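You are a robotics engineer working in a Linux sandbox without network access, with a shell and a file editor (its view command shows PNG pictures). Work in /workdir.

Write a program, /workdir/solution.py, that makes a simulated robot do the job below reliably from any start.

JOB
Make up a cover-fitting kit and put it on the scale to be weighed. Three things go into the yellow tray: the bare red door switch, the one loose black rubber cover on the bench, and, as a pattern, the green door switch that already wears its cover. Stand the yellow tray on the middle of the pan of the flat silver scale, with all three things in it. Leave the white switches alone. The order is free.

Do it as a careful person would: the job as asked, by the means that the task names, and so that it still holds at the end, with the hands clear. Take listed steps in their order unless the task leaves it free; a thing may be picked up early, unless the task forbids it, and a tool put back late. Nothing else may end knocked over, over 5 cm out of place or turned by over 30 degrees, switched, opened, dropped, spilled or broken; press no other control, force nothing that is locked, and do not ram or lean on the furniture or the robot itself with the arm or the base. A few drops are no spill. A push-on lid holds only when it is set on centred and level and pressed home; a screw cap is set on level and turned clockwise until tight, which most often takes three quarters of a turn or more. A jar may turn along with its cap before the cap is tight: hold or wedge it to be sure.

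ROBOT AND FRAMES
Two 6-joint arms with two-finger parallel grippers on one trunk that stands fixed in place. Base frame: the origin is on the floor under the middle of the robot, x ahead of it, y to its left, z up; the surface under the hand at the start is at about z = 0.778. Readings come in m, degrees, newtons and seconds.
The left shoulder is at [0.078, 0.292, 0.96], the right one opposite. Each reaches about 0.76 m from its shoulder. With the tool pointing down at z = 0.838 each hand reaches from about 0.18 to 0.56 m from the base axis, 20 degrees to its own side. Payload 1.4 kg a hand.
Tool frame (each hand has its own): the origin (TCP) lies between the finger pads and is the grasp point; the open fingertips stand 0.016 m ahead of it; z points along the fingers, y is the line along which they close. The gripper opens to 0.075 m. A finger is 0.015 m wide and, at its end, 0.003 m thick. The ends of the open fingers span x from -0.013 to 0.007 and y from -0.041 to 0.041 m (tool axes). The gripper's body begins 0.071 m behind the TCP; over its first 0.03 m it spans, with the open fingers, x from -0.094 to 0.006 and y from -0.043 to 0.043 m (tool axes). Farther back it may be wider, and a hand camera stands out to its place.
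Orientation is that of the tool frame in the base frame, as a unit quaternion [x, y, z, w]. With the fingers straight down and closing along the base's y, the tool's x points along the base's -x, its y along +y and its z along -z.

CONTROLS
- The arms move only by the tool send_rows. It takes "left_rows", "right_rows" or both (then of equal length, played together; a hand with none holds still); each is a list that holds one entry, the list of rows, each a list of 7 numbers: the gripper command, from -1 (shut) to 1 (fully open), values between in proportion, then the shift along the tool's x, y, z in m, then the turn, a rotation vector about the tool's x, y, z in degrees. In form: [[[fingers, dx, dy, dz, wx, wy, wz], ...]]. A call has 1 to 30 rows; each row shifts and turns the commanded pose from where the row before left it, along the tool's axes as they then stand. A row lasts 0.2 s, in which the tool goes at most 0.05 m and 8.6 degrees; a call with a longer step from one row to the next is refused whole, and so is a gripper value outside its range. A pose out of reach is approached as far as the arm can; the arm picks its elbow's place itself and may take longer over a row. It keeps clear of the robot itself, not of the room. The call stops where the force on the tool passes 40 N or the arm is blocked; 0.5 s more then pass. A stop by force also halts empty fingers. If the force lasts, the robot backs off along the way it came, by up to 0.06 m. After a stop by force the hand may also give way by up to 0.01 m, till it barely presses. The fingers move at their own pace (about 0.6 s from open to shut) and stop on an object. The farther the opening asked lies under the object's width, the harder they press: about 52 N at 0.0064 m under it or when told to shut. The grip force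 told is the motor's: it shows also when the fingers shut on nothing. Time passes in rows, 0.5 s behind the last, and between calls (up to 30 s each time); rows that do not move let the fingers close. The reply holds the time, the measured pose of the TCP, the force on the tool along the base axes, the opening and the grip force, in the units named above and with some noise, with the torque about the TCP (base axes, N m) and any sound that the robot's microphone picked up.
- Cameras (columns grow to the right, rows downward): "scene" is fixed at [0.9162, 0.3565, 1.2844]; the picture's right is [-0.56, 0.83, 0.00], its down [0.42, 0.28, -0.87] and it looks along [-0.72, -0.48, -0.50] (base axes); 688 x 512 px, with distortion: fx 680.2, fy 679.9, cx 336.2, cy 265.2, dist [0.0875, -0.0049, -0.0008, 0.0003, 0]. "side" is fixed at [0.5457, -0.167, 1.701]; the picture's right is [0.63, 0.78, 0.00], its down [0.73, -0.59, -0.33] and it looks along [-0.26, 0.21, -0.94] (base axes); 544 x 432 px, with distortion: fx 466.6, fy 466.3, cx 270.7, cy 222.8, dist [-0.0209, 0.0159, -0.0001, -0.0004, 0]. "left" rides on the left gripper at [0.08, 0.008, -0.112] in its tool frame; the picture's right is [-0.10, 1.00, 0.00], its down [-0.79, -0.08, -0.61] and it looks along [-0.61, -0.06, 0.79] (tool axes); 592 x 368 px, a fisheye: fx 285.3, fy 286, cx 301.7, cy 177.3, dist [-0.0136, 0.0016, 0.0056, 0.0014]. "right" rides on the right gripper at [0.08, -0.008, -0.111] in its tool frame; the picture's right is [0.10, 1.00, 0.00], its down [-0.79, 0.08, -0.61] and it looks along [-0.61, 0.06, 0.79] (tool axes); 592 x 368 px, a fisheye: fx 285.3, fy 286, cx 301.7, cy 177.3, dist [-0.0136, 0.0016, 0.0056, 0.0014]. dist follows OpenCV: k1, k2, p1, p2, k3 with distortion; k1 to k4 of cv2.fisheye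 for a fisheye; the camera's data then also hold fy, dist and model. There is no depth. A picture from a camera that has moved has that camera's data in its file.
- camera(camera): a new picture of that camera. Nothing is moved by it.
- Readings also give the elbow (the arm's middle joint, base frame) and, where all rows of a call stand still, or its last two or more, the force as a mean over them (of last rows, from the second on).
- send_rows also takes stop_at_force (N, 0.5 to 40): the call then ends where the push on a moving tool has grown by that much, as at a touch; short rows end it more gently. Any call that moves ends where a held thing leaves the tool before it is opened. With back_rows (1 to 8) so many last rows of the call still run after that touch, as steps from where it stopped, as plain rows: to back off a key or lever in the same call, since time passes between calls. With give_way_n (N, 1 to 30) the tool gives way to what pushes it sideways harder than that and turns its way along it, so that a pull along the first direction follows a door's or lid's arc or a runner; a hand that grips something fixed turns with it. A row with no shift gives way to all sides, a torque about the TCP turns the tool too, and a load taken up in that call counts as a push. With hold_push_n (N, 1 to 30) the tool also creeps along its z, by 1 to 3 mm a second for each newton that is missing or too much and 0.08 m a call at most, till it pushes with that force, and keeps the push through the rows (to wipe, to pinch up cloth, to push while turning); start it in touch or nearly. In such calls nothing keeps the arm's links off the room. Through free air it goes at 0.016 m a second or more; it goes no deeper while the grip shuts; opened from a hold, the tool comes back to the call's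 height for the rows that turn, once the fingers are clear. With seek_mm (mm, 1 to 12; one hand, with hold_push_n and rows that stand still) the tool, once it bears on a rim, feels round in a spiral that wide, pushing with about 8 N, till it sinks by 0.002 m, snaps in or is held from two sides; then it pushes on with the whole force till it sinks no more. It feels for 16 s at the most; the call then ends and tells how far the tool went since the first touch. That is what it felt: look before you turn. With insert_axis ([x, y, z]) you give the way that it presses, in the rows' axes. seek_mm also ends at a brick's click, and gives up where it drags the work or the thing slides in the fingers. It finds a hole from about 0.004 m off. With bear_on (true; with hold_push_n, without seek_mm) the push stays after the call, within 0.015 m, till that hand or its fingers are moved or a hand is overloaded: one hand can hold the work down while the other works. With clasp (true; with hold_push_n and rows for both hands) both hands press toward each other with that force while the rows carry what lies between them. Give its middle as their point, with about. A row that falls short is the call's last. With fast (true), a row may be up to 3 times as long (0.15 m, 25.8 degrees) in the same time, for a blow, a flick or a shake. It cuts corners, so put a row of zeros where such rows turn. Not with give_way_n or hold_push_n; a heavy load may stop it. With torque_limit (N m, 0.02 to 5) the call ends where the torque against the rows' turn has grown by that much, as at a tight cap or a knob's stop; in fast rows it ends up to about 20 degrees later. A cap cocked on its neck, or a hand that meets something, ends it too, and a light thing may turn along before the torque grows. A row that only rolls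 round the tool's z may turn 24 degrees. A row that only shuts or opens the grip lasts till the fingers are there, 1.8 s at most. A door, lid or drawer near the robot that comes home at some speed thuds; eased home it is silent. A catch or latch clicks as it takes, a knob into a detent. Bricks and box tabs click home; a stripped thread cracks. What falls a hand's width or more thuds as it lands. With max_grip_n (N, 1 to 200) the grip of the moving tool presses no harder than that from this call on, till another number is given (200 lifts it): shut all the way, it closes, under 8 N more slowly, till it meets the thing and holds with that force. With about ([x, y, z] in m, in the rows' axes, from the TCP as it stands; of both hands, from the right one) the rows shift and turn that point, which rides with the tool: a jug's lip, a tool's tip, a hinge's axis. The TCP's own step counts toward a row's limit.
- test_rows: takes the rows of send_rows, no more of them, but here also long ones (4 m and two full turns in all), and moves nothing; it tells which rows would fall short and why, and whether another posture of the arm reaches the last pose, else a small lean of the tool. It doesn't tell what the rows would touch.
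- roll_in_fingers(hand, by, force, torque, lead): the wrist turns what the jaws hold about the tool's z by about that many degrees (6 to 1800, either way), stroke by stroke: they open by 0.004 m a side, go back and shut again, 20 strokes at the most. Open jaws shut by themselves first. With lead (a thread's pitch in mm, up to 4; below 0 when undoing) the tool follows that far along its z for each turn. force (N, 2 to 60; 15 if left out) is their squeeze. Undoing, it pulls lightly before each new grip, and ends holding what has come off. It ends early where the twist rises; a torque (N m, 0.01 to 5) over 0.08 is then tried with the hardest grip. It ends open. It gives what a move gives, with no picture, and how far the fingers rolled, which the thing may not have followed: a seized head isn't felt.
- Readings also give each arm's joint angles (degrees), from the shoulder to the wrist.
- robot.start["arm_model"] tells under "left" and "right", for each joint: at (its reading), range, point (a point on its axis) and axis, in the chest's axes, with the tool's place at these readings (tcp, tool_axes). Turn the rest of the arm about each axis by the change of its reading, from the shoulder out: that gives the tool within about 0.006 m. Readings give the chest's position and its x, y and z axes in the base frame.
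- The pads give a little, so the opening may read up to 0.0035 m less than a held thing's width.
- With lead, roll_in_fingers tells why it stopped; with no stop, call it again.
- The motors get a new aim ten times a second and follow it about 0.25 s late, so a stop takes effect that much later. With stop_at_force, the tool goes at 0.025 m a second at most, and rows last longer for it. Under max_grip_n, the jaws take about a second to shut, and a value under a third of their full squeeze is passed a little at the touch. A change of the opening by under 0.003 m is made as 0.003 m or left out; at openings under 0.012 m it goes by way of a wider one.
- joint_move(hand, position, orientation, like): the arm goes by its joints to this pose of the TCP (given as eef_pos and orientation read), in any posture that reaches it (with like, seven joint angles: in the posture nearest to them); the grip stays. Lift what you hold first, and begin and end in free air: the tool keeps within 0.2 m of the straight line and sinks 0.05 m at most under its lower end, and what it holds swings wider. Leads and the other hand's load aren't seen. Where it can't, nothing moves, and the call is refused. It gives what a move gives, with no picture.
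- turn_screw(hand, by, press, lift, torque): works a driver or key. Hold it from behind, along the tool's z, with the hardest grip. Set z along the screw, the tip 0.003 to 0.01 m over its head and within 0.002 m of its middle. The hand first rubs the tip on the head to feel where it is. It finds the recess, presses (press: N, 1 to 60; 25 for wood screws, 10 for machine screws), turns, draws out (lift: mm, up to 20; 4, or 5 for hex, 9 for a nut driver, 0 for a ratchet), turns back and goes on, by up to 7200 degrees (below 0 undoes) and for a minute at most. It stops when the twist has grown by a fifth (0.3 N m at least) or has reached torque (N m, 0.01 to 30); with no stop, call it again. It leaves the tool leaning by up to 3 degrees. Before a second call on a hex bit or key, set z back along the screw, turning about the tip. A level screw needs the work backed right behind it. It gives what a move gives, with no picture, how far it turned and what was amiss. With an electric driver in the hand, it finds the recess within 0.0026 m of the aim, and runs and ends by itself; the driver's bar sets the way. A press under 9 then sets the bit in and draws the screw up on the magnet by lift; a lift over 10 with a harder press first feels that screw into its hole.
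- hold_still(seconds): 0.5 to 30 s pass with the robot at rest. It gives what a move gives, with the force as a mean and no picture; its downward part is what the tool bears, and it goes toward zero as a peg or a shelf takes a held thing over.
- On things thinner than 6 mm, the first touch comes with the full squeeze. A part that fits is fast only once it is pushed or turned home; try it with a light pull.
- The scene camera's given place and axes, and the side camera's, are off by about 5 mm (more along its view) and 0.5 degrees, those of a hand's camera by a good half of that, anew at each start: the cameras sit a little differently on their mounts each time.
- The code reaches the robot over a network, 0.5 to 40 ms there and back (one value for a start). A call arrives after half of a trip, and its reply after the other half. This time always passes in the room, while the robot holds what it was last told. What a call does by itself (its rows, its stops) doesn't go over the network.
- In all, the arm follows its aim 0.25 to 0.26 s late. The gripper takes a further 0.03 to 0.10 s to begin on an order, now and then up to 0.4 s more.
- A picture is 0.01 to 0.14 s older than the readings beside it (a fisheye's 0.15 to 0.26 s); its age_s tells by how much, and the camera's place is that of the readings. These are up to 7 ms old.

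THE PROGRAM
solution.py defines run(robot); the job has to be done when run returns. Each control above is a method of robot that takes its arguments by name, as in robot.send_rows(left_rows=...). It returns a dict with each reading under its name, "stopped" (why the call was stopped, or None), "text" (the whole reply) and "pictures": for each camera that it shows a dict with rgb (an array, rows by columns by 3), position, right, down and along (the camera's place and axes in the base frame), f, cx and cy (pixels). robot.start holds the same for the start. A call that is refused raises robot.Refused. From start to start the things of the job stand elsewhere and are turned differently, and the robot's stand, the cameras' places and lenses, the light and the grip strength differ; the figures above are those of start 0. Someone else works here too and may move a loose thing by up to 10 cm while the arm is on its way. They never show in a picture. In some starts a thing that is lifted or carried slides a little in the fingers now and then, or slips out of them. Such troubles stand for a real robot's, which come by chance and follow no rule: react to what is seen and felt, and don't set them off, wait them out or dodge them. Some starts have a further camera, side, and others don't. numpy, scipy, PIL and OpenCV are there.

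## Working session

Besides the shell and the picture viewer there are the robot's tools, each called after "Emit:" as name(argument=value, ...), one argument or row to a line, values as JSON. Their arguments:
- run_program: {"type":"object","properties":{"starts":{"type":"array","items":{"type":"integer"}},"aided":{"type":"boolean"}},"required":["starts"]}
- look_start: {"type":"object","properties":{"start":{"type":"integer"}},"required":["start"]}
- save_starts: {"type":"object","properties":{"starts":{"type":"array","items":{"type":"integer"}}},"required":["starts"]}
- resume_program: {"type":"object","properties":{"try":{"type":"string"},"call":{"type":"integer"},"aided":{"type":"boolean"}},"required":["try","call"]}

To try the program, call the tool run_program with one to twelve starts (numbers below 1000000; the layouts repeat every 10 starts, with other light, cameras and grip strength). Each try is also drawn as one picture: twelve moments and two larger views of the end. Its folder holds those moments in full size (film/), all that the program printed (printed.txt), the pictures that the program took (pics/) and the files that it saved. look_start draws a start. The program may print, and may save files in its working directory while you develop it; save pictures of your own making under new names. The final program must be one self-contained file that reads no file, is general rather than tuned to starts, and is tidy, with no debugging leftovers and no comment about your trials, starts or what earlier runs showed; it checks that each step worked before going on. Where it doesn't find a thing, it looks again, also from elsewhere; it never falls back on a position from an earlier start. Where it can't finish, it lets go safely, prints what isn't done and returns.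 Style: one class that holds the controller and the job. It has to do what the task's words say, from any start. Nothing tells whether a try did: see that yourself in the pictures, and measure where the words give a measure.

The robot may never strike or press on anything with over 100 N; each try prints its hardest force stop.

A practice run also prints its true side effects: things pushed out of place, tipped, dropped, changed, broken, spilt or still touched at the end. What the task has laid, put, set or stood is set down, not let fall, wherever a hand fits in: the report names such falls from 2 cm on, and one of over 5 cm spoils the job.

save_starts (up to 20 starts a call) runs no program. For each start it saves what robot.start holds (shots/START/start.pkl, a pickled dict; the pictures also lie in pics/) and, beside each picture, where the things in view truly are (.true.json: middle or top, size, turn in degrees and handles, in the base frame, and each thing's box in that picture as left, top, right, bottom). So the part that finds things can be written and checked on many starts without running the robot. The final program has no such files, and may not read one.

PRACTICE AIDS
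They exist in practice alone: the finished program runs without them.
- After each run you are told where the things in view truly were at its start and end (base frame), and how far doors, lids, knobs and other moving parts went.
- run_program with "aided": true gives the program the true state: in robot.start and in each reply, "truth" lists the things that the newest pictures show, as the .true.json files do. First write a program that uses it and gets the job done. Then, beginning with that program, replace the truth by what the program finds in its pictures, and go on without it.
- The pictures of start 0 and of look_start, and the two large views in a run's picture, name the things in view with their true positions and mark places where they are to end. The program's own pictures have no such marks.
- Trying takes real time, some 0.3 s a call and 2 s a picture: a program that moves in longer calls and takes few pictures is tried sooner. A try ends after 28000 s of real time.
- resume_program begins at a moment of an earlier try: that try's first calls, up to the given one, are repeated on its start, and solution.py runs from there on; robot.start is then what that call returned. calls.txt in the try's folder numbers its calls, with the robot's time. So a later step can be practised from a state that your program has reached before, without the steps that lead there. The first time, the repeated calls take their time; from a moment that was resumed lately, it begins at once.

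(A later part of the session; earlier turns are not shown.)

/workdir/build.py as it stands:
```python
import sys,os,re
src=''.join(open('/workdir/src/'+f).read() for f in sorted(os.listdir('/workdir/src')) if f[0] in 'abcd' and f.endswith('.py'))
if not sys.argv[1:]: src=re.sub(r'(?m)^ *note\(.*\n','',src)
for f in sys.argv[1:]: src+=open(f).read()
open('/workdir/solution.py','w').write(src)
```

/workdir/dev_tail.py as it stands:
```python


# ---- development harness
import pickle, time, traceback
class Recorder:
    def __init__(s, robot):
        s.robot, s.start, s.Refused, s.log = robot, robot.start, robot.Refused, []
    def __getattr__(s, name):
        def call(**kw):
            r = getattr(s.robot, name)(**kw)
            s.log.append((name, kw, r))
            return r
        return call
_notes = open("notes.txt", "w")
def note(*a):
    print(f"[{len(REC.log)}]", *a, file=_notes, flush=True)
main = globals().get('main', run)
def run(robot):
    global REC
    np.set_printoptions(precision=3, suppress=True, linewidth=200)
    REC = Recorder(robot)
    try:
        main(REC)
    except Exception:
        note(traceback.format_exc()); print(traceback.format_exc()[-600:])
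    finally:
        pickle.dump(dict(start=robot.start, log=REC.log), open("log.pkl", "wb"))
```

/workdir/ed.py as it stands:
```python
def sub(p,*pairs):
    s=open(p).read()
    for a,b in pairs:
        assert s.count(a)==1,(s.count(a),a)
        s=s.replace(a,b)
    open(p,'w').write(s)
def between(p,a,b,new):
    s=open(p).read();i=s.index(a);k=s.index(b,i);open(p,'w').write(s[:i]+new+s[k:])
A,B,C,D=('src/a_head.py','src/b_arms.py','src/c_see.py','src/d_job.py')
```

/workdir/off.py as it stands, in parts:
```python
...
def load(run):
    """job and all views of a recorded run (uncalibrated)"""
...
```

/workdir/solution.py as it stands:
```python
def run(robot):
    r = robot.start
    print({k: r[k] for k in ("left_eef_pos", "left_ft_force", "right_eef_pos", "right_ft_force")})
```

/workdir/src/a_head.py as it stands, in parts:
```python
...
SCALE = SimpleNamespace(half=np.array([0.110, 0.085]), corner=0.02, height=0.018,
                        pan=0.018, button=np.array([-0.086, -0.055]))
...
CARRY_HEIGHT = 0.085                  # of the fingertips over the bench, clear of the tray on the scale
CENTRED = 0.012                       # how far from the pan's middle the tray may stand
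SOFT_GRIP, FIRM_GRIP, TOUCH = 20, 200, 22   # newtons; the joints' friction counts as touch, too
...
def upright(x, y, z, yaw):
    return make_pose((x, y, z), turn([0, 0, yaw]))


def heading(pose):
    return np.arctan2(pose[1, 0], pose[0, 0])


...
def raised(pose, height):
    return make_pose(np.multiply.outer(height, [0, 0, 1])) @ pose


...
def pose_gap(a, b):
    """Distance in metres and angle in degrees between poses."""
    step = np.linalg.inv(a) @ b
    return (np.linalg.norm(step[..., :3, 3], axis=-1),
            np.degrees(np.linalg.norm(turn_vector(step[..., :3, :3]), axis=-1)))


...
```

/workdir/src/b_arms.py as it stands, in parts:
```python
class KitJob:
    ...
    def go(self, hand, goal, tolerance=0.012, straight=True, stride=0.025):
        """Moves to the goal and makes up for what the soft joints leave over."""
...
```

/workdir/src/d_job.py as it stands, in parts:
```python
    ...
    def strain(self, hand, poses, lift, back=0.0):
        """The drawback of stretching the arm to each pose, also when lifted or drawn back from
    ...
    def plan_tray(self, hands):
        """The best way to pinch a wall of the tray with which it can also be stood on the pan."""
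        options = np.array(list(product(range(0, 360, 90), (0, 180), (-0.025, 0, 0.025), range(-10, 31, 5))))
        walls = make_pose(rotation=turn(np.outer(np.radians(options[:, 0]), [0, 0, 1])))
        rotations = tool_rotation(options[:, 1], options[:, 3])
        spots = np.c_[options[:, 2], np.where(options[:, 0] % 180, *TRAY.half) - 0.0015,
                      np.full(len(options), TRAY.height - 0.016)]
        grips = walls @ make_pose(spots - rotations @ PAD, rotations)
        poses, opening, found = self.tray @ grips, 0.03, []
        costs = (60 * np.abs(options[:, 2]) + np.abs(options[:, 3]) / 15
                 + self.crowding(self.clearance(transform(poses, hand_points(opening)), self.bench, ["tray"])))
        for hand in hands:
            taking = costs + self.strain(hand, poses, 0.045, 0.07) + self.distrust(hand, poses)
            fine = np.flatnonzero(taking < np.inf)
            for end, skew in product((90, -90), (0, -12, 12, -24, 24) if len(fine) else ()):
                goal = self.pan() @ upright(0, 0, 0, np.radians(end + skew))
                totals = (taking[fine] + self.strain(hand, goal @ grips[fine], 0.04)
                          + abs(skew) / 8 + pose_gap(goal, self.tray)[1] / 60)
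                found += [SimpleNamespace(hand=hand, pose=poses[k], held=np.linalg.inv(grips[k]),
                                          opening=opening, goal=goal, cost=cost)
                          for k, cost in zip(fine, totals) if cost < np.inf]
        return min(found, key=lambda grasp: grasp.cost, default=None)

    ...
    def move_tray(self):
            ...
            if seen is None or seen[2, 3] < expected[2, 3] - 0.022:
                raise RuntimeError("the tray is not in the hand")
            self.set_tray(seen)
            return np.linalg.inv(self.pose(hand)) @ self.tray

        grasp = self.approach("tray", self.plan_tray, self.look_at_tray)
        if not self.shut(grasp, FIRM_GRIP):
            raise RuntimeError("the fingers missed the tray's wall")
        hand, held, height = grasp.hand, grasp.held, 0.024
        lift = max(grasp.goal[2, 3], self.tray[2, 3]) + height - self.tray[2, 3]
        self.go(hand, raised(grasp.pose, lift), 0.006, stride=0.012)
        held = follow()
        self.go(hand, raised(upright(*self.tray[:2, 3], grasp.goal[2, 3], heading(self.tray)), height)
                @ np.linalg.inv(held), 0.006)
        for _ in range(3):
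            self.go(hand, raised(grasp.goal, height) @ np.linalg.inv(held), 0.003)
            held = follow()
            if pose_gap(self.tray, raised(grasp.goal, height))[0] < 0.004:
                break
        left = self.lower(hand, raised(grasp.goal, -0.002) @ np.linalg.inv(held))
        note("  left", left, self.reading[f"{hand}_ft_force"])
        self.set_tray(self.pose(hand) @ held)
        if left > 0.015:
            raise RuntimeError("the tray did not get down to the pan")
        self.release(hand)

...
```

Emit:
resume_program(
  try="018_start1099",
  call=70,
  aided=true,
)

```text
start 1099: the program ran to its end; ended at 101 s after 0 calls; force stops 0; side effects: none; picture: runs/019_start1099/film.png
truly, at the start (base frame, m): red master switch middle [0.622, 0.046, 0.788], turned -90.0 degrees; yellow rework tray middle [0.48, 0.076, 0.8], turned 92.0 degrees; new rubber cover middle [0.292, -0.059, 0.786], turned -94.0 degrees; green master switch middle [0.391, 0.086, 0.789], turned -90.0 degrees; parts scale pan top [0.498, -0.14, 0.796], turned -90.0 degrees; cover's boot middle [0.293, -0.045, 0.796], slid to 0.0 (shut 0.0, open 0.004); cover's boot middle [0.364, 0.1, 0.789], slid to 0.0 (shut 0.0, open 0.004); rubber cover middle [0.374, 0.086, 0.789], turned -90.0 degrees; parts scale tare button middle [0.394, -0.195, 0.797], slid to -0.0 (shut 0.0, open 0.002); parts scale middle [0.48, -0.14, 0.787], turned -90.0 degrees; cover's boot middle [0.604, 0.165, 0.791], slid to 0.0 (shut 0.0, open 0.004); rubber cover middle [0.614, 0.151, 0.791], turned -90.0 degrees; switch plunger middle [0.602, 0.06, 0.789], slid to 0.0 (shut 0.0, open 0.001); covered door switch middle [0.631, 0.151, 0.791], turned -90.0 degrees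; rubber cover middle [0.659, 0.143, 0.791], turned -90.0 degrees; covered door switch middle [0.676, 0.143, 0.791], turned -90.0 degrees
truly, at the end (base frame, m): red master switch middle [0.622, 0.046, 0.788], turned -90.0 degrees; yellow rework tray middle [0.493, -0.142, 0.818], turned 88.0 degrees; new rubber cover middle [0.292, -0.059, 0.786], turned -94.0 degrees; green master switch middle [0.391, 0.086, 0.789], turned -90.0 degrees; parts scale pan top [0.498, -0.142, 0.796], turned -90.0 degrees; parts scale tare button middle [0.394, -0.196, 0.797], slid to -0.0 (shut 0.0, open 0.002); cover's boot middle [0.293, -0.045, 0.796], slid to 0.0 (shut 0.0, open 0.004); parts scale middle [0.48, -0.142, 0.787], turned -90.0 degrees; cover's boot middle [0.364, 0.1, 0.789], slid to 0.0 (shut 0.0, open 0.004); rubber cover middle [0.374, 0.086, 0.789], turned -90.0 degrees; bare door switch middle [0.605, 0.431, 0.798], turned -52.0 degrees; bare door switch middle [0.625, 0.448, 0.788], turned 169.0 degrees; switch plunger middle [0.602, 0.06, 0.789], slid to 0.0 (shut 0.0, open 0.001); bare door switch middle [0.649, 0.358, 0.788], turned -33.0 degrees; bare door switch middle [0.648, 0.399, 0.805], turned -63.0 degrees; bare door switch middle [0.637, 0.482, 0.788], turned 75.0 degrees
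truly, parts that move: cover's boot slides from 0 (shut) to 4 (open) mm: 0 at the start, 0 to 0 on the way, 0 at the end; parts scale tare button slides from 0 (shut) to 2 (open) mm: -0 at the start, -0 to -0 on the way, -0 at the end; switch plunger slides from 0 (shut) to 1 (open) mm: 0 at the start, 0 to 0 on the way, 0 at the end; tester's air valve turns from 0 (shut) to 90 (open) degrees: 90 at the start, 90 to 90 on the way, 90 at the end; count reset button slides from 0 (shut) to 4 (open) mm: -0 at the start, -0 to -0 on the way, -0 at the end
{'left_eef_pos': [0.2517, 0.3587, 0.9868], 'left_ft_force': [0.7, 1.1, 0.6], 'right_eef_pos': [0.3313, -0.1831, 1.0264], 'right_ft_force': [3.5, -0.2, 2.4]}
```

Emit:
resume_program(
  try="018_start1099",
  call=53,
  aided=true,
)

```text
start 1099: the program ran to its end; ended at 79 s after 0 calls; force stops 0; side effects: rework tray is still touched; picture: runs/020_start1099/film.png
truly, at the start (base frame, m): red master switch middle [0.622, 0.046, 0.788], turned -90.0 degrees; yellow rework tray middle [0.48, 0.076, 0.8], turned 92.0 degrees; new rubber cover middle [0.292, -0.059, 0.786], turned -94.0 degrees; green master switch middle [0.391, 0.086, 0.789], turned -90.0 degrees; parts scale pan top [0.498, -0.14, 0.796], turned -90.0 degrees; cover's boot middle [0.293, -0.045, 0.796], slid to 0.0 (shut 0.0, open 0.004); cover's boot middle [0.364, 0.1, 0.789], slid to 0.0 (shut 0.0, open 0.004); rubber cover middle [0.374, 0.086, 0.789], turned -90.0 degrees; parts scale tare button middle [0.394, -0.195, 0.797], slid to -0.0 (shut 0.0, open 0.002); parts scale middle [0.48, -0.14, 0.787], turned -90.0 degrees; cover's boot middle [0.604, 0.165, 0.791], slid to 0.0 (shut 0.0, open 0.004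); rubber cover middle [0.614, 0.151, 0.791], turned -90.0 degrees; switch plunger middle [0.602, 0.06, 0.789], slid to 0.0 (shut 0.0, open 0.001); covered door switch middle [0.631, 0.151, 0.791], turned -90.0 degrees; rubber cover middle [0.659, 0.143, 0.791], turned -90.0 degrees; covered door switch middle [0.676, 0.143, 0.791], turned -90.0 degrees
truly, at the end (base frame, m): red master switch middle [0.622, 0.046, 0.788], turned -90.0 degrees; yellow rework tray middle [0.496, -0.14, 0.838], turned 89.0 degrees; new rubber cover middle [0.292, -0.059, 0.786], turned -94.0 degrees; green master switch middle [0.391, 0.086, 0.789], turned -90.0 degrees; parts scale pan top [0.498, -0.142, 0.796], turned -90.0 degrees; parts scale middle [0.48, -0.142, 0.787], turned -90.0 degrees; parts scale tare button middle [0.394, -0.196, 0.797], slid to -0.0 (shut 0.0, open 0.002); cover's boot middle [0.293, -0.045, 0.796], slid to 0.0 (shut 0.0, open 0.004); switch plunger middle [0.602, 0.06, 0.789], slid to 0.0 (shut 0.0, open 0.001); rubber cover middle [0.374, 0.086, 0.789], turned -90.0 degrees; cover's boot middle [0.364, 0.1, 0.789], slid to 0.0 (shut 0.0, open 0.004); tester's air valve middle [0.808, -0.055, 0.968], turned to 90.0 degrees (shut 0.0, open 90.0); rubber cover middle [0.614, 0.151, 0.791], turned -90.0 degrees; bare door switch middle [0.605, 0.431, 0.798], turned -52.0 degrees; covered door switch middle [0.631, 0.151, 0.791], turned -90.0 degrees; cover's boot middle [0.604, 0.165, 0.791], slid to 0.0 (shut 0.0, open 0.004)
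truly, parts that move: cover's boot slides from 0 (shut) to 4 (open) mm: 0 at the start, 0 to 0 on the way, 0 at the end; parts scale tare button slides from 0 (shut) to 2 (open) mm: -0 at the start, -0 to -0 on the way, -0 at the end; switch plunger slides from 0 (shut) to 1 (open) mm: 0 at the start, 0 to 0 on the way, 0 at the end; tester's air valve turns from 0 (shut) to 90 (open) degrees: 90 at the start, 90 to 90 on the way, 90 at the end
{'left_eef_pos': [0.2519, 0.3587, 0.9868], 'left_ft_force': [1.0, 1.1, 0.7], 'right_eef_pos': [0.4913, -0.2237, 0.8491], 'right_ft_force': [4.4, 0.9, -0.4]}
```

```bash
cd /workdir && python - <<'EOF'
import pickle,glob,numpy as np
np.set_printoptions(precision=3,suppress=True,linewidth=200)
# true tray height and tilt in the two in-hand pictures, and the forces of the set-down, in logged runs
for f in sorted(glob.glob('runs/01[17]*/log.pkl')):
    L=pickle.load(open(f,'rb'))['log']
    k=next(i for i,x in enumerate(L) if x[1].get('max_grip_n')==200)
    h='left' if 'left_rows' in L[k][1] else 'right'
    out=[];zs=[];F=[]
    for n,kw,r in L[k+1:]:
        if n=='camera':
            t=[t for t in r['truth'] if 'yellow' in t['name']]
            if t: out.append((t[0]['centre'][2],t[0].get('tilt')))
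        else:
            if kw[h+'_rows'][0][0][0]>-1: break
            (F if 'stop_at_force' in kw else zs).append(r[h+'_ft_force'][2] if 'stop_at_force' in kw else r[h+'_eef_pos'][2])
    print(f[5:-8],h[0],out,np.array(zs),F)
EOF
```

```text
011_start200 r [(0.843, 1), (0.84, 0)] [0.84  0.856 0.858 0.852] [-1.1, 1.0, 0.0, 2.9, 3.9, 2.8]
011_start202 r [(0.847, 1), (0.842, 0)] [0.843 0.861 0.862 0.857 0.842 0.848 0.854] [-0.1, -0.5, 0.4, 2.9, 4.0, 5.9]
011_start207 r [(0.85, 1), (0.839, 0)] [0.834 0.857 0.857 0.85  0.839 0.845] [0.0, 0.0, 0.1, 2.4, 4.2, 7.7]
011_start209 r [(0.842, 1), (0.842, 0)] [0.834 0.857 0.864 0.859 0.843 0.855] [-0.8, 1.5, 0.6, 2.3, 3.3, 5.0]
011_start212 r [(0.836, 0), (0.84, 0)] [0.845 0.854 0.855 0.859 0.855] [-1.1, -0.4, 0.7, 1.4, 2.5]
011_start219 r [(0.843, 1), (0.828, 1), (0.841, 1)] [0.831 0.855 0.859 0.858 0.852 0.839 0.846 0.849 0.859 0.863] [-0.4, 1.0, 0.6, 2.7, 4.0, 6.3]
011_start224 r [(0.843, 0), (0.841, 1)] [0.836 0.852 0.852 0.847] [1.0, 0.7, 1.0, 3.7, 8.5]
011_start231 r [(0.844, 1), (0.842, 0)] [0.838 0.862 0.869 0.863 0.847 0.856] [-0.8, 0.5, 1.8]
017_start410 r [(0.845, 1), (0.843, 1)] [0.835 0.856 0.862 0.86  0.853 0.842 0.851 0.854] [1.0, -0.8, 1.0, 2.5, 4.8, 6.2]
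017_start412 r [(0.844, 1), (0.84, 1)] [0.846 0.852 0.859 0.867 0.858 0.843 0.855] [0.9, 1.5, -0.1, 3.4, 5.3, 8.9]
017_start415 l [(0.842, 2), (0.837, 1)] [0.843 0.857 0.859 0.864 0.861 0.855 0.855 0.855] [0.1, 0.6, 0.6, 1.9, 1.0, 1.6]
017_start417 r [(0.838, 1), (0.841, 1)] [0.836 0.851 0.862 0.859 0.856 0.846 0.854] [0.3, 0.4, 1.1, 2.0, 4.6, 5.9]
017_start419 r [(0.835, 1), (0.842, 0)] [0.838 0.849 0.857 0.853] [-0.8, 1.0, 1.2, 2.4, 2.3, 5.0]
017_start423 r [(0.846, 1), (0.843, 1)] [0.833 0.857 0.87  0.855 0.842 0.853] [0.2, 0.6, -0.3, 1.8, 4.0, 5.8]
```

```bash
cd /workdir && python - <<'EOF'
from ed import *
sub(A,('''CENTRED = 0.012 ''','''HOVER = 0.034                         # of the carried tray over the pan
CENTRED = 0.012 '''))
sub(D,('''        hand, held, height = grasp.hand, grasp.held, 0.024
        lift = max(grasp.goal[2, 3], self.tray[2, 3]) + height - self.tray[2, 3]
''','''        hand, held, over = grasp.hand, grasp.held, raised(grasp.goal, HOVER)
        lift = max(grasp.goal[2, 3], self.tray[2, 3]) + HOVER - self.tray[2, 3]
'''),
('''        self.go(hand, raised(upright(*self.tray[:2, 3], grasp.goal[2, 3], heading(self.tray)), height)
                @ np.linalg.inv(held), 0.006)
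''','''        self.go(hand, upright(*self.tray[:2, 3], over[2, 3], heading(self.tray)) @ np.linalg.inv(held), 0.006)
'''),
('''            self.go(hand, raised(grasp.goal, height) @ np.linalg.inv(held), 0.003)''','''            self.go(hand, over @ np.linalg.inv(held), 0.003)'''),
('''pose_gap(self.tray, raised(grasp.goal, height))[0] < 0.004''','''pose_gap(self.tray, over)[0] < 0.004'''),
('''self.strain(hand, poses, 0.045, 0.07) + self.distrust''','''self.strain(hand, poses, SCALE.height + HOVER, 0.07) + self.distrust'''),
('''self.strain(hand, goal @ grips[fine], 0.04)''','''self.strain(hand, goal @ grips[fine], HOVER + 0.01)'''))
EOF
python build.py dev_tail.py && python -m py_compile solution.py && cat t8.py | head -30; export OMP_NUM_THREADS=1; timeout 500 python t8.py 0 1 2 3 4 5 6 7 8 9 2>&1 | grep -i 'tray' | cut -c1-200
```

```text
# planner check on the true layouts
from off import *
from common import truth
def scene(s):
    st=pickle.load(open(f'shots/{s}/start.pkl','rb'));j=K.KitJob(types.SimpleNamespace(start=st));T=truth(s)
    g=lambda n:[t for t in T if t['name']==n]
    t=g('yellow rework tray')[0];j.tray=K.upright(*t['centre'][:2],.779,np.radians(t['yaw']))
    sc=np.array(g('parts scale')[0]['centre']);j.scale=K.upright(*sc[:2],.778,0)
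    d=sc-[.43,-.14,.787]
    side=np.array([[0,0,-1],[-1,0,0],[0,1,0.]])
    j.things={'red switch':K.make_pose(np.array([.572,.046,.787])+d,side),'green switch':K.make_pose(np.array([.341,.086,.789])+d,side)}
    t=g('new rubber cover')[0];j.things['rubber cover']=K.upright(*t['centre'][:2],.7855,np.radians(t['yaw']))
    j.clutter=[np.array([.57,.155,0])+d,np.array([.615,.147,0])+d];return j
def d(P): return f'{P[:3,3]} tilt {K.lean(P):.0f} yaw {np.degrees(np.arctan2(-P[0,1],P[1,1])):.0f}'
if __name__=='__main__':
  ims=[]
  for s in map(int,sys.argv[1:]):
    im=np.full((330,400,3),255,np.uint8);ims.append(im)
    j=scene(s);t=time.time();g=j.plan_tray(list(K.SIDES));print(s,'tray',g and (g.hand,d(g.pose),round(g.cost,1)),round(time.time()-t,1));j.set_tray(g.goal)
    for n in K.MODELS:
        t=time.time();g=j.plan_fetch(n,list(K.SIDES))
        if g is None: print('  ',n,None,len(j.grasps(n,list(K.SIDES))));continue
        held=np.linalg.inv(g.pose)@j.things[n];P,c=j.placing(n,g);j.things[n]=P@held
        print('  ',n[:5],g.hand[0],d(g.pose),g.width,round(g.cost,1),'->',d(P),round(c,1),(np.linalg.inv(j.tray)@j.things[n])[:2,3],round(time.time()-t,1))
        px=lambda X:np.int32((K.transform(np.linalg.inv(j.tray),X))[:,:2]*2000+(200,165))
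        cv2.rectangle(im,(30,45),(370,285),(0,0,0));col={'r':(255,0,0),'g':(0,150,0)}[n[0]] if n[1]!='u' else (0,0,0)
        for c,p in K.MODELS[n].parts: cv2.fillConvexPoly(im,cv2.convexHull(px(K.transform(j.things[n],p))),col)
        H=K.transform(P,K.hand_points(g.width+.012))
        for p,z in zip(px(H),H[:,2]):
            if z<.84: cv2.circle(im,tuple(p),2 if z<.82 else 1,col,-1)
    j=scene(s);t=time.time();g=j.plan_tray(list(K.SIDES));print(s,'tray',g and (g.hand,d(g.pose),round(g.cost,1)),round(time.time()-t,1));j.set_tray(g.goal)
```

```bash
cd /workdir && sed -i 's/types.SimpleNamespace(start=st)/types.SimpleNamespace(start=st,Refused=KeyError)/' t8.py; export OMP_NUM_THREADS=1; timeout 500 python t8.py 0 1 2 3 4 5 6 7 8 9 2>&1 | grep -i 'tray\|Error\|None' | cut -c1-200
```

```text
0 tray ('right', '[ 0.451 -0.008  0.814] tilt 10 yaw -2', np.float64(0.9)) 0.5
1 tray ('right', '[0.463 0.014 0.813] tilt 20 yaw -1', np.float64(1.3)) 0.5
2 tray ('right', '[ 0.486 -0.024  0.813] tilt 15 yaw -0', np.float64(1.4)) 0.5
3 tray ('right', '[ 0.46  -0.006  0.813] tilt 15 yaw 3', np.float64(1.1)) 0.6
4 tray ('right', '[0.43  0.022 0.813] tilt 15 yaw -0', np.float64(1.0)) 0.6
5 tray ('left', '[0.436 0.194 0.813] tilt 15 yaw -0', np.float64(1.0)) 0.6
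6 tray ('right', '[0.398 0.066 0.814] tilt 5 yaw -71', np.float64(0.6)) 0.6
7 tray ('right', '[ 0.432 -0.006  0.814] tilt 10 yaw -14', np.float64(0.9)) 0.6
8 tray ('right', '[ 0.437 -0.024  0.814] tilt 10 yaw -0', np.float64(0.7)) 0.5
9 tray ('right', '[ 0.478 -0.008  0.813] tilt 20 yaw 2', np.float64(1.4)) 0.4
```

```bash
cd /workdir && python build.py && python -m py_compile solution.py && grep -c 'note(' solution.py; awk 'length>120{print FNR": "length}' solution.py; cp solution.py final_v3.py; diff final_v2.py final_v3.py
```

```text
0
43a44
> HOVER = 0.034                         # of the carried tray over the pan
1197c1198
<             taking = costs + self.strain(hand, poses, 0.045, 0.07) + self.distrust(hand, poses)
---
>             taking = costs + self.strain(hand, poses, SCALE.height + HOVER, 0.07) + self.distrust(hand, poses)
1201c1202
<                 totals = (taking[fine] + self.strain(hand, goal @ grips[fine], 0.04)
---
>                 totals = (taking[fine] + self.strain(hand, goal @ grips[fine], HOVER + 0.01)
1298,1299c1299,1300
<         hand, held, height = grasp.hand, grasp.held, 0.024
<         lift = max(grasp.goal[2, 3], self.tray[2, 3]) + height - self.tray[2, 3]
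---
>         hand, held, over = grasp.hand, grasp.held, raised(grasp.goal, HOVER)
>         lift = max(grasp.goal[2, 3], self.tray[2, 3]) + HOVER - self.tray[2, 3]
1302,1303c1303
<         self.go(hand, raised(upright(*self.tray[:2, 3], grasp.goal[2, 3], heading(self.tray)), height)
<                 @ np.linalg.inv(held), 0.006)
---
>         self.go(hand, upright(*self.tray[:2, 3], over[2, 3], heading(self.tray)) @ np.linalg.inv(held), 0.006)
1305c1305
<             self.go(hand, raised(grasp.goal, height) @ np.linalg.inv(held), 0.003)
---
>             self.go(hand, over @ np.linalg.inv(held), 0.003)
1307c1307
<             if pose_gap(self.tray, raised(grasp.goal, height))[0] < 0.004:
---
>             if pose_gap(self.tray, over)[0] < 0.004:
```

Emit:
run_program(
  starts=[3100,3211,3322,3433,3544,3655,3766,3877,3988,4099,4209,4312],
  aided=false,
)

```text
start 3100: the program ran to its end; ended at 284 s after 193 calls; force stops 0; side effects: none; picture: runs/021_start3100/film.png
truly, at the start (base frame, m): red master switch middle [0.572, 0.046, 0.788], turned -90.0 degrees; yellow rework tray middle [0.457, 0.075, 0.802], turned -92.0 degrees; new rubber cover middle [0.268, 0.062, 0.786], turned 112.0 degrees; green master switch middle [0.341, 0.086, 0.789], turned -90.0 degrees; parts scale pan top [0.448, -0.14, 0.796], turned -90.0 degrees; cover's boot middle [0.314, 0.1, 0.789], slid to 0.0 (shut 0.0, open 0.004); rubber cover middle [0.324, 0.086, 0.789], turned -90.0 degrees; cover's boot middle [0.273, 0.049, 0.796], slid to 0.0 (shut 0.0, open 0.004); parts scale tare button middle [0.344, -0.195, 0.797], slid to -0.0 (shut 0.0, open 0.002); parts scale middle [0.43, -0.14, 0.787], turned -90.0 degrees; cover's boot middle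 [0.554, 0.165, 0.791], slid to 0.0 (shut 0.0, open 0.004); rubber cover middle [0.564, 0.151, 0.791], turned -90.0 degrees; switch plunger middle [0.552, 0.06, 0.789], slid to 0.0 (shut 0.0, open 0.001); covered door switch middle [0.581, 0.151, 0.791], turned -90.0 degrees; cover's boot middle [0.599, 0.157, 0.791], slid to 0.0 (shut 0.0, open 0.004); rubber cover middle [0.609, 0.143, 0.791], turned -90.0 degrees
truly, at the end (base frame, m): red master switch middle [0.464, -0.188, 0.808], turned -135.0 degrees; yellow rework tray middle [0.445, -0.138, 0.818], turned -91.0 degrees; new rubber cover middle [0.444, -0.1, 0.808], turned -76.0 degrees; green master switch middle [0.425, -0.167, 0.809], turned -91.0 degrees; parts scale pan top [0.448, -0.14, 0.796], turned -90.0 degrees; parts scale tare button middle [0.344, -0.195, 0.797], slid to -0.0 (shut 0.0, open 0.002); cover's boot middle [0.398, -0.153, 0.814], slid to 0.0 (shut 0.0, open 0.004); rubber cover middle [0.408, -0.167, 0.812], turned -91.0 degrees; cover's boot middle [0.441, -0.087, 0.818], slid to 0.0 (shut 0.0, open 0.004); switch plunger middle [0.46, -0.165, 0.809], slid to 0.0 (shut 0.0, open 0.001); parts scale middle [0.43, -0.14, 0.787], turned -90.0 degrees; bare door switch middle [0.554, 0.432, 0.798], turned -52.0 degrees; bare door switch middle [0.575, 0.449, 0.788], turned 169.0 degrees; bare door switch middle [0.599, 0.358, 0.788], turned -33.0 degrees; bare door switch middle [0.598, 0.399, 0.805], turned -63.0 degrees; bare door switch middle [0.587, 0.483, 0.788], turned 75.0 degrees
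truly, parts that move: cover's boot slides from 0 (shut) to 4 (open) mm: 0 at the start, 0 to 0 on the way, 0 at the end; parts scale tare button slides from 0 (shut) to 2 (open) mm: -0 at the start, -0 to -0 on the way, -0 at the end; switch plunger slides from 0 (shut) to 1 (open) mm: 0 at the start, 0 to 0 on the way, 0 at the end; switch plunger slides from 0 (shut) to 8 (open) mm: 0.1 at the start, 0.1 to 0.1 on the way, 0.1 at the end; tester's air valve turns from 0 (shut) to 90 (open) degrees: 90 at the start, 90 to 90 on the way, 90 at the end; count reset button slides from 0 (shut) to 4 (open) mm: -0 at the start, -0 to -0 on the way, -0 at the end; start button slides from 0 (shut) to 4 (open) mm: -0 at the start, -0 to -0 on the way, -0 at the end
The tray stands on the middle of the pan with all three things in it.

start 3211: the program ran to its end; ended at 315 s after 210 calls; force stops 0; side effects: none; picture: runs/021_start3211/film.png
truly, at the start (base frame, m): red master switch middle [0.572, -0.004, 0.788], turned -90.0 degrees; yellow rework tray middle [0.469, 0.097, 0.802], turned 89.0 degrees; new rubber cover middle [0.302, -0.049, 0.786], turned -4.0 degrees; green master switch middle [0.341, 0.036, 0.789], turned -90.0 degrees; parts scale pan top [0.448, -0.19, 0.796], turned -90.0 degrees; parts scale tare button middle [0.344, -0.245, 0.797], slid to -0.0 (shut 0.0, open 0.002); rubber cover middle [0.324, 0.036, 0.789], turned -90.0 degrees; cover's boot middle [0.288, -0.048, 0.796], slid to 0.0 (shut 0.0, open 0.004); parts scale middle [0.43, -0.19, 0.787], turned -90.0 degrees; switch plunger middle [0.552, 0.01, 0.789], slid to 0.0 (shut 0.0, open 0.001); rubber cover middle [0.564, 0.101, 0.791], turned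 -90.0 degrees; covered door switch middle [0.581, 0.101, 0.791], turned -90.0 degrees; cover's boot middle [0.599, 0.107, 0.791], slid to 0.0 (shut 0.0, open 0.004); rubber cover middle [0.609, 0.093, 0.791], turned -90.0 degrees; covered door switch middle [0.626, 0.093, 0.791], turned -90.0 degrees
truly, at the end (base frame, m): red master switch middle [0.439, -0.137, 0.808], turned 0.0 degrees; yellow rework tray middle [0.443, -0.193, 0.818], turned 92.0 degrees; new rubber cover middle [0.451, -0.239, 0.808], turned 121.0 degrees; green master switch middle [0.442, -0.195, 0.811], turned -178.0 degrees; parts scale pan top [0.448, -0.19, 0.796], turned -90.0 degrees; parts scale tare button middle [0.344, -0.245, 0.797], slid to -0.0 (shut 0.0, open 0.002); switch plunger middle [0.425, -0.156, 0.809], slid to 0.0 (shut 0.0, open 0.001); rubber cover middle [0.441, -0.178, 0.811], turned -178.0 degrees; cover's boot middle [0.458, -0.251, 0.818], slid to 0.0 (shut 0.0, open 0.004); cover's boot middle [0.455, -0.168, 0.811], slid to 0.0 (shut 0.0, open 0.004); parts scale middle [0.43, -0.19, 0.787], turned -90.0 degrees; switch plunger middle [0.535, 0.387, 0.786], slid to 0.0001 (shut 0.0, open 0.008); bare door switch middle [0.555, 0.381, 0.798], turned -52.0 degrees; bare door switch middle [0.575, 0.398, 0.788], turned 169.0 degrees; bare door switch middle [0.587, 0.432, 0.788], turned 75.0 degrees; switch plunger middle [0.599, 0.367, 0.81], slid to 0.0 (shut 0.0, open 0.008)
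truly, parts that move: parts scale tare button slides from 0 (shut) to 2 (open) mm: -0 at the start, -0 to -0 on the way, -0 at the end; cover's boot slides from 0 (shut) to 4 (open) mm: 0 at the start, 0 to 0 on the way, 0 at the end; switch plunger slides from 0 (shut) to 1 (open) mm: 0 at the start, 0 to 0 on the way, 0 at the end; switch plunger slides from 0 (shut) to 8 (open) mm: 0.1 at the start, 0 to 0.1 on the way, 0 at the end; tester's air valve turns from 0 (shut) to 90 (open) degrees: 90 at the start, 90 to 90 on the way, 90 at the end; count reset button slides from 0 (shut) to 4 (open) mm: -0 at the start, -0 to -0 on the way, -0 at the end; start button slides from 0 (shut) to 4 (open) mm: -0 at the start, -0 to -0 on the way, -0 at the end
The tray stands on the middle of the pan with all three things in it.

start 3322: the program ran to its end; ended at 267 s after 179 calls; force stops 0; side effects: none; picture: runs/021_start3322/film.png
truly, at the start (base frame, m): red master switch middle [0.622, 0.046, 0.788], turned -90.0 degrees; yellow rework tray middle [0.49, 0.06, 0.8], turned -90.0 degrees; new rubber cover middle [0.336, 0.07, 0.786], turned -104.0 degrees; green master switch middle [0.391, 0.086, 0.789], turned -90.0 degrees; parts scale pan top [0.498, -0.14, 0.796], turned -90.0 degrees; cover's boot middle [0.339, 0.083, 0.796], slid to 0.0 (shut 0.0, open 0.004); rubber cover middle [0.374, 0.086, 0.789], turned -90.0 degrees; parts scale tare button middle [0.394, -0.195, 0.797], slid to -0.0 (shut 0.0, open 0.002); parts scale middle [0.48, -0.14, 0.787], turned -90.0 degrees; rubber cover middle [0.614, 0.151, 0.791], turned -90.0 degrees; switch plunger middle [0.602, 0.06, 0.789], slid to 0.0 (shut 0.0, open 0.001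); covered door switch middle [0.631, 0.151, 0.791], turned -90.0 degrees; cover's boot middle [0.649, 0.157, 0.791], slid to 0.0 (shut 0.0, open 0.004); rubber cover middle [0.659, 0.143, 0.791], turned -90.0 degrees; covered door switch middle [0.676, 0.143, 0.791], turned -90.0 degrees
truly, at the end (base frame, m): red master switch middle [0.518, -0.131, 0.808], turned -135.0 degrees; yellow rework tray middle [0.492, -0.138, 0.818], turned -91.0 degrees; new rubber cover middle [0.492, -0.182, 0.808], turned -105.0 degrees; green master switch middle [0.483, -0.114, 0.811], turned -91.0 degrees; parts scale pan top [0.498, -0.14, 0.796], turned -90.0 degrees; parts scale tare button middle [0.394, -0.195, 0.797], slid to -0.0 (shut 0.0, open 0.002); rubber cover middle [0.466, -0.114, 0.811], turned -91.0 degrees; cover's boot middle [0.496, -0.168, 0.818], slid to 0.0 (shut 0.0, open 0.004); parts scale middle [0.48, -0.14, 0.787], turned -90.0 degrees; switch plunger middle [0.514, -0.107, 0.809], slid to 0.0 (shut 0.0, open 0.001); bare door switch middle [0.605, 0.431, 0.798], turned -52.0 degrees; bare door switch middle [0.625, 0.448, 0.788], turned 169.0 degrees; switch plunger middle [0.649, 0.417, 0.81], slid to 0.0 (shut 0.0, open 0.008); bare door switch middle [0.649, 0.358, 0.788], turned -33.0 degrees; bare door switch middle [0.648, 0.399, 0.805], turned -63.0 degrees; bare door switch middle [0.637, 0.482, 0.788], turned 75.0 degrees
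truly, parts that move: cover's boot slides from 0 (shut) to 4 (open) mm: 0 at the start, 0 to 0 on the way, 0 at the end; parts scale tare button slides from 0 (shut) to 2 (open) mm: -0 at the start, -0 to -0 on the way, -0 at the end; switch plunger slides from 0 (shut) to 1 (open) mm: 0 at the start, 0 to 0 on the way, 0 at the end; switch plunger slides from 0 (shut) to 8 (open) mm: 0 at the start, 0 to 0.1 on the way, 0 at the end; tester's air valve turns from 0 (shut) to 90 (open) degrees: 90 at the start, 90 to 90 on the way, 90 at the end; count reset button slides from 0 (shut) to 4 (open) mm: -0 at the start, -0 to -0 on the way, -0 at the end
The tray stands on the middle of the pan with all three things in it.

start 3433: the program ran to its end; ended at 260 s after 176 calls; force stops 0; side effects: none; picture: runs/021_start3433/film.png
truly, at the start (base frame, m): red master switch middle [0.572, 0.046, 0.788], turned -90.0 degrees; yellow rework tray middle [0.46, 0.078, 0.802], turned 93.0 degrees; new rubber cover middle [0.261, 0.019, 0.786], turned 100.0 degrees; green master switch middle [0.341, 0.086, 0.789], turned -90.0 degrees; parts scale pan top [0.448, -0.14, 0.796], turned -90.0 degrees; cover's boot middle [0.314, 0.1, 0.789], slid to 0.0 (shut 0.0, open 0.004); rubber cover middle [0.324, 0.086, 0.789], turned -90.0 degrees; cover's boot middle [0.263, 0.005, 0.796], slid to 0.0 (shut 0.0, open 0.004); parts scale tare button middle [0.344, -0.195, 0.797], slid to -0.0 (shut 0.0, open 0.002); parts scale middle [0.43, -0.14, 0.787], turned -90.0 degrees; rubber cover middle [0.564, 0.151, 0.791], turned -90.0 degrees; covered door switch middle [0.581, 0.151, 0.791], turned -90.0 degrees; rubber cover middle [0.609,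 0.143, 0.791], turned -90.0 degrees; covered door switch middle [0.626, 0.143, 0.791], turned -90.0 degrees; bare door switch middle [0.599, 0.358, 0.788], turned -33.0 degrees; switch plunger middle [0.535, 0.437, 0.786], slid to 0.0001 (shut 0.0, open 0.008)
truly, at the end (base frame, m): red master switch middle [0.443, -0.095, 0.808], turned -178.0 degrees; yellow rework tray middle [0.445, -0.136, 0.818], turned 90.0 degrees; new rubber cover middle [0.471, -0.159, 0.808], turned 90.0 degrees; green master switch middle [0.427, -0.158, 0.811], turned -92.0 degrees; parts scale pan top [0.448, -0.14, 0.796], turned -90.0 degrees; parts scale tare button middle [0.344, -0.195, 0.797], slid to -0.0 (shut 0.0, open 0.002); rubber cover middle [0.41, -0.158, 0.811], turned -92.0 degrees; cover's boot middle [0.471, -0.173, 0.818], slid to 0.0 (shut 0.0, open 0.004); parts scale middle [0.43, -0.14, 0.787], turned -90.0 degrees; switch plunger middle [0.456, -0.075, 0.809], slid to 0.0 (shut 0.0, open 0.001); switch plunger middle [0.535, 0.437, 0.786], slid to 0.0001 (shut 0.0, open 0.008); bare door switch middle [0.555, 0.431, 0.798], turned -52.0 degrees; bare door switch middle [0.575, 0.448, 0.788], turned 169.0 degrees; switch plunger middle [0.599, 0.417, 0.81], slid to 0.0 (shut 0.0, open 0.008); bare door switch middle [0.599, 0.358, 0.788], turned -33.0 degrees; bare door switch middle [0.598, 0.399, 0.805], turned -63.0 degrees
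truly, parts that move: cover's boot slides from 0 (shut) to 4 (open) mm: 0 at the start, 0 to 0 on the way, 0 at the end; parts scale tare button slides from 0 (shut) to 2 (open) mm: -0 at the start, -0 to -0 on the way, -0 at the end; switch plunger slides from 0 (shut) to 8 (open) mm: 0.1 at the start, 0 to 0.1 on the way, 0 at the end; tester's air valve turns from 0 (shut) to 90 (open) degrees: 90 at the start, 90 to 90 on the way, 90 at the end; count reset button slides from 0 (shut) to 4 (open) mm: -0 at the start, -0 to -0 on the way, -0 at the end; switch plunger slides from 0 (shut) to 1 (open) mm: 0 at the start, 0 to 0 on the way, 0 at the end; start button slides from 0 (shut) to 4 (open) mm: -0 at the start, -0 to -0 on the way, -0 at the end; tester's power switch turns from 0 (shut) to 90 (open) degrees: 90 at the start, 90 to 90 on the way, 90 at the end
The tray stands on the middle of the pan with all three things in it.

start 3544: the program ran to its end; ended at 262 s after 175 calls; force stops 0; side effects: none; picture: runs/021_start3544/film.png
truly, at the start (base frame, m): red master switch middle [0.572, 0.046, 0.788], turned -90.0 degrees; yellow rework tray middle [0.434, 0.106, 0.8], turned 90.0 degrees; new rubber cover middle [0.321, 0.001, 0.786], turned 39.0 degrees; green master switch middle [0.341, 0.086, 0.789], turned -90.0 degrees; parts scale pan top [0.448, -0.14, 0.796], turned -90.0 degrees; rubber cover middle [0.324, 0.086, 0.789], turned -90.0 degrees; cover's boot middle [0.31, -0.008, 0.796], slid to 0.0 (shut 0.0, open 0.004); parts scale tare button middle [0.344, -0.195, 0.797], slid to -0.0 (shut 0.0, open 0.002); parts scale middle [0.43, -0.14, 0.787], turned -90.0 degrees; rubber cover middle [0.564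, 0.151, 0.791], turned -90.0 degrees; covered door switch middle [0.581, 0.151, 0.791], turned -90.0 degrees; switch plunger middle [0.552, 0.06, 0.789], slid to 0.0 (shut 0.0, open 0.001); rubber cover middle [0.609, 0.143, 0.791], turned -90.0 degrees; covered door switch middle [0.626, 0.143, 0.791], turned -90.0 degrees; bare door switch middle [0.599, 0.358, 0.788], turned -33.0 degrees; bare door switch middle [0.555, 0.431, 0.798], turned -52.0 degrees
truly, at the end (base frame, m): red master switch middle [0.441, -0.089, 0.808], turned -179.0 degrees; yellow rework tray middle [0.444, -0.136, 0.818], turned 90.0 degrees; new rubber cover middle [0.407, -0.159, 0.808], turned 90.0 degrees; green master switch middle [0.476, -0.151, 0.811], turned -91.0 degrees; parts scale pan top [0.448, -0.14, 0.796], turned -90.0 degrees; parts scale tare button middle [0.344, -0.195, 0.797], slid to -0.0 (shut 0.0, open 0.002); cover's boot middle [0.407, -0.172, 0.818], slid to 0.0 (shut 0.0, open 0.004); rubber cover middle [0.459, -0.15, 0.811], turned -91.0 degrees; parts scale middle [0.43, -0.14, 0.787], turned -90.0 degrees; switch plunger middle [0.454, -0.069, 0.809], slid to 0.0 (shut 0.0, open 0.001); bare door switch middle [0.555, 0.431, 0.798], turned -52.0 degrees; bare door switch middle [0.575, 0.448, 0.788], turned 169.0 degrees; switch plunger middle [0.599, 0.417, 0.81], slid to 0.0 (shut 0.0, open 0.008); bare door switch middle [0.599, 0.358, 0.788], turned -33.0 degrees; bare door switch middle [0.598, 0.399, 0.805], turned -63.0 degrees; bare door switch middle [0.587, 0.482, 0.788], turned 75.0 degrees
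truly, parts that move: cover's boot slides from 0 (shut) to 4 (open) mm: 0 at the start, 0 to 0 on the way, 0 at the end; parts scale tare button slides from 0 (shut) to 2 (open) mm: -0 at the start, -0 to -0 on the way, -0 at the end; switch plunger slides from 0 (shut) to 1 (open) mm: 0 at the start, 0 to 0 on the way, 0 at the end; tester's power switch turns from 0 (shut) to 90 (open) degrees: 90 at the start, 90 to 90 on the way, 90 at the end; tester's air valve turns from 0 (shut) to 90 (open) degrees: 90 at the start, 90 to 90 on the way, 90 at the end; switch plunger slides from 0 (shut) to 8 (open) mm: 0.1 at the start, 0 to 0.1 on the way, 0 at the end; count reset button slides from 0 (shut) to 4 (open) mm: -0 at the start, -0 to -0 on the way, -0 at the end
The tray stands on the middle of the pan with all three things in it.

start 3655: the program ran to its end; ended at 265 s after 174 calls; force stops 0; side effects: none; picture: runs/021_start3655/film.png
truly, at the start (base frame, m): red master switch middle [0.572, 0.096, 0.788], turned -90.0 degrees; yellow rework tray middle [0.44, 0.11, 0.8], turned -90.0 degrees; new rubber cover middle [0.301, 0.022, 0.786], turned 175.0 degrees; green master switch middle [0.341, 0.136, 0.789], turned -90.0 degrees; parts scale pan top [0.448, -0.09, 0.796], turned -90.0 degrees; cover's boot middle [0.314, 0.15, 0.789], slid to 0.0 (shut 0.0, open 0.004); rubber cover middle [0.324, 0.136, 0.789], turned -90.0 degrees; cover's boot middle [0.315, 0.021, 0.796], slid to 0.0 (shut 0.0, open 0.004); parts scale tare button middle [0.344, -0.145, 0.797], slid to -0.0 (shut 0.0, open 0.002); parts scale middle [0.43, -0.09, 0.787], turned -90.0 degrees; switch plunger middle [0.552, 0.11, 0.789], slid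 to 0.0 (shut 0.0, open 0.001); cover's boot middle [0.554, 0.215, 0.791], slid to 0.0 (shut 0.0, open 0.004); rubber cover middle [0.564, 0.201, 0.791], turned -90.0 degrees; covered door switch middle [0.581, 0.201, 0.791], turned -90.0 degrees; cover's boot middle [0.599, 0.207, 0.791], slid to 0.0 (shut 0.0, open 0.004); rubber cover middle [0.609, 0.193, 0.791], turned -90.0 degrees
truly, at the end (base frame, m): red master switch middle [0.443, -0.046, 0.808], turned -178.0 degrees; yellow rework tray middle [0.444, -0.093, 0.818], turned -90.0 degrees; new rubber cover middle [0.408, -0.116, 0.808], turned 90.0 degrees; green master switch middle [0.475, -0.115, 0.811], turned -90.0 degrees; parts scale pan top [0.448, -0.09, 0.796], turned -90.0 degrees; parts scale tare button middle [0.344, -0.145, 0.797], slid to -0.0 (shut 0.0, open 0.002); cover's boot middle [0.408, -0.129, 0.818], slid to 0.0 (shut 0.0, open 0.004); cover's boot middle [0.448, -0.101, 0.811], slid to 0.0 (shut 0.0, open 0.004); rubber cover middle [0.458, -0.115, 0.811], turned -90.0 degrees; parts scale middle [0.43, -0.09, 0.787], turned -90.0 degrees; switch plunger middle [0.456, -0.026, 0.809], slid to 0.0 (shut 0.0, open 0.001); bare door switch middle [0.555, 0.481, 0.798], turned -52.0 degrees; cover's boot middle [0.554, 0.215, 0.791], slid to 0.0 (shut 0.0, open 0.004); rubber cover middle [0.564, 0.201, 0.791], turned -90.0 degrees; bare door switch middle [0.599, 0.408, 0.788], turned -33.0 degrees; covered door switch middle [0.581, 0.201, 0.791], turned -90.0 degrees
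truly, parts that move: cover's boot slides from 0 (shut) to 4 (open) mm: 0 at the start, 0 to 0 on the way, 0 at the end; parts scale tare button slides from 0 (shut) to 2 (open) mm: -0 at the start, -0 to -0 on the way, -0 at the end; switch plunger slides from 0 (shut) to 1 (open) mm: 0 at the start, 0 to 0 on the way, 0 at the end; switch plunger slides from 0 (shut) to 8 (open) mm: 0 at the start, 0 to 0.1 on the way, 0.1 at the end; tester's air valve turns from 0 (shut) to 90 (open) degrees: 90 at the start, 90 to 90 on the way, 90 at the end; count reset button slides from 0 (shut) to 4 (open) mm: -0 at the start, -0 to -0 on the way, -0 at the end; start button slides from 0 (shut) to 4 (open) mm: -0 at the start, -0 to -0 on the way, -0 at the end
The tray stands on the middle of the pan with all three things in it.

start 3766: the program ran to its end; ended at 314 s after 213 calls; force stops 0; side effects: none; picture: runs/021_start3766/film.png
truly, at the start (base frame, m): red master switch middle [0.572, 0.046, 0.788], turned -90.0 degrees; yellow rework tray middle [0.454, 0.084, 0.802], turned -71.0 degrees; new rubber cover middle [0.295, 0.159, 0.786], turned 105.0 degrees; green master switch middle [0.341, 0.086, 0.789], turned -90.0 degrees; parts scale pan top [0.448, -0.14, 0.796], turned -90.0 degrees; cover's boot middle [0.299, 0.146, 0.796], slid to 0.0 (shut 0.0, open 0.004); rubber cover middle [0.324, 0.086, 0.789], turned -90.0 degrees; parts scale tare button middle [0.344, -0.195, 0.797], slid to -0.0 (shut 0.0, open 0.002); parts scale middle [0.43, -0.14, 0.787], turned -90.0 degrees; cover's boot middle [0.554, 0.165, 0.791], slid to 0.0 (shut 0.0, open 0.004); rubber cover middle [0.564, 0.151, 0.791], turned -90.0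 degrees; covered door switch middle [0.581, 0.151, 0.791], turned -90.0 degrees; switch plunger middle [0.552, 0.06, 0.789], slid to 0.0 (shut 0.0, open 0.001); rubber cover middle [0.609, 0.143, 0.791], turned -90.0 degrees; covered door switch middle [0.626, 0.143, 0.791], turned -90.0 degrees; bare door switch middle [0.555, 0.431, 0.798], turned -52.0 degrees
truly, at the end (base frame, m): red master switch middle [0.445, -0.112, 0.808], turned -177.0 degrees; yellow rework tray middle [0.446, -0.142, 0.818], turned -90.0 degrees; new rubber cover middle [0.419, -0.174, 0.808], turned 1.0 degrees; green master switch middle [0.481, -0.172, 0.811], turned -91.0 degrees; parts scale pan top [0.448, -0.14, 0.796], turned -90.0 degrees; parts scale tare button middle [0.344, -0.195, 0.797], slid to -0.0 (shut 0.0, open 0.002); cover's boot middle [0.405, -0.174, 0.818], slid to 0.0 (shut 0.0, open 0.004); rubber cover middle [0.464, -0.171, 0.811], turned -91.0 degrees; parts scale middle [0.43, -0.14, 0.787], turned -90.0 degrees; switch plunger middle [0.457, -0.092, 0.809], slid to 0.0 (shut 0.0, open 0.001); bare door switch middle [0.555, 0.431, 0.798], turned -52.0 degrees; bare door switch middle [0.575, 0.448, 0.788], turned 169.0 degrees; bare door switch middle [0.599, 0.358, 0.788], turned -33.0 degrees; bare door switch middle [0.598, 0.399, 0.805], turned -63.0 degrees; bare door switch middle [0.587, 0.482, 0.788], turned 75.0 degrees; cover's boot middle [0.554, 0.165, 0.791], slid to 0.0 (shut 0.0, open 0.004)
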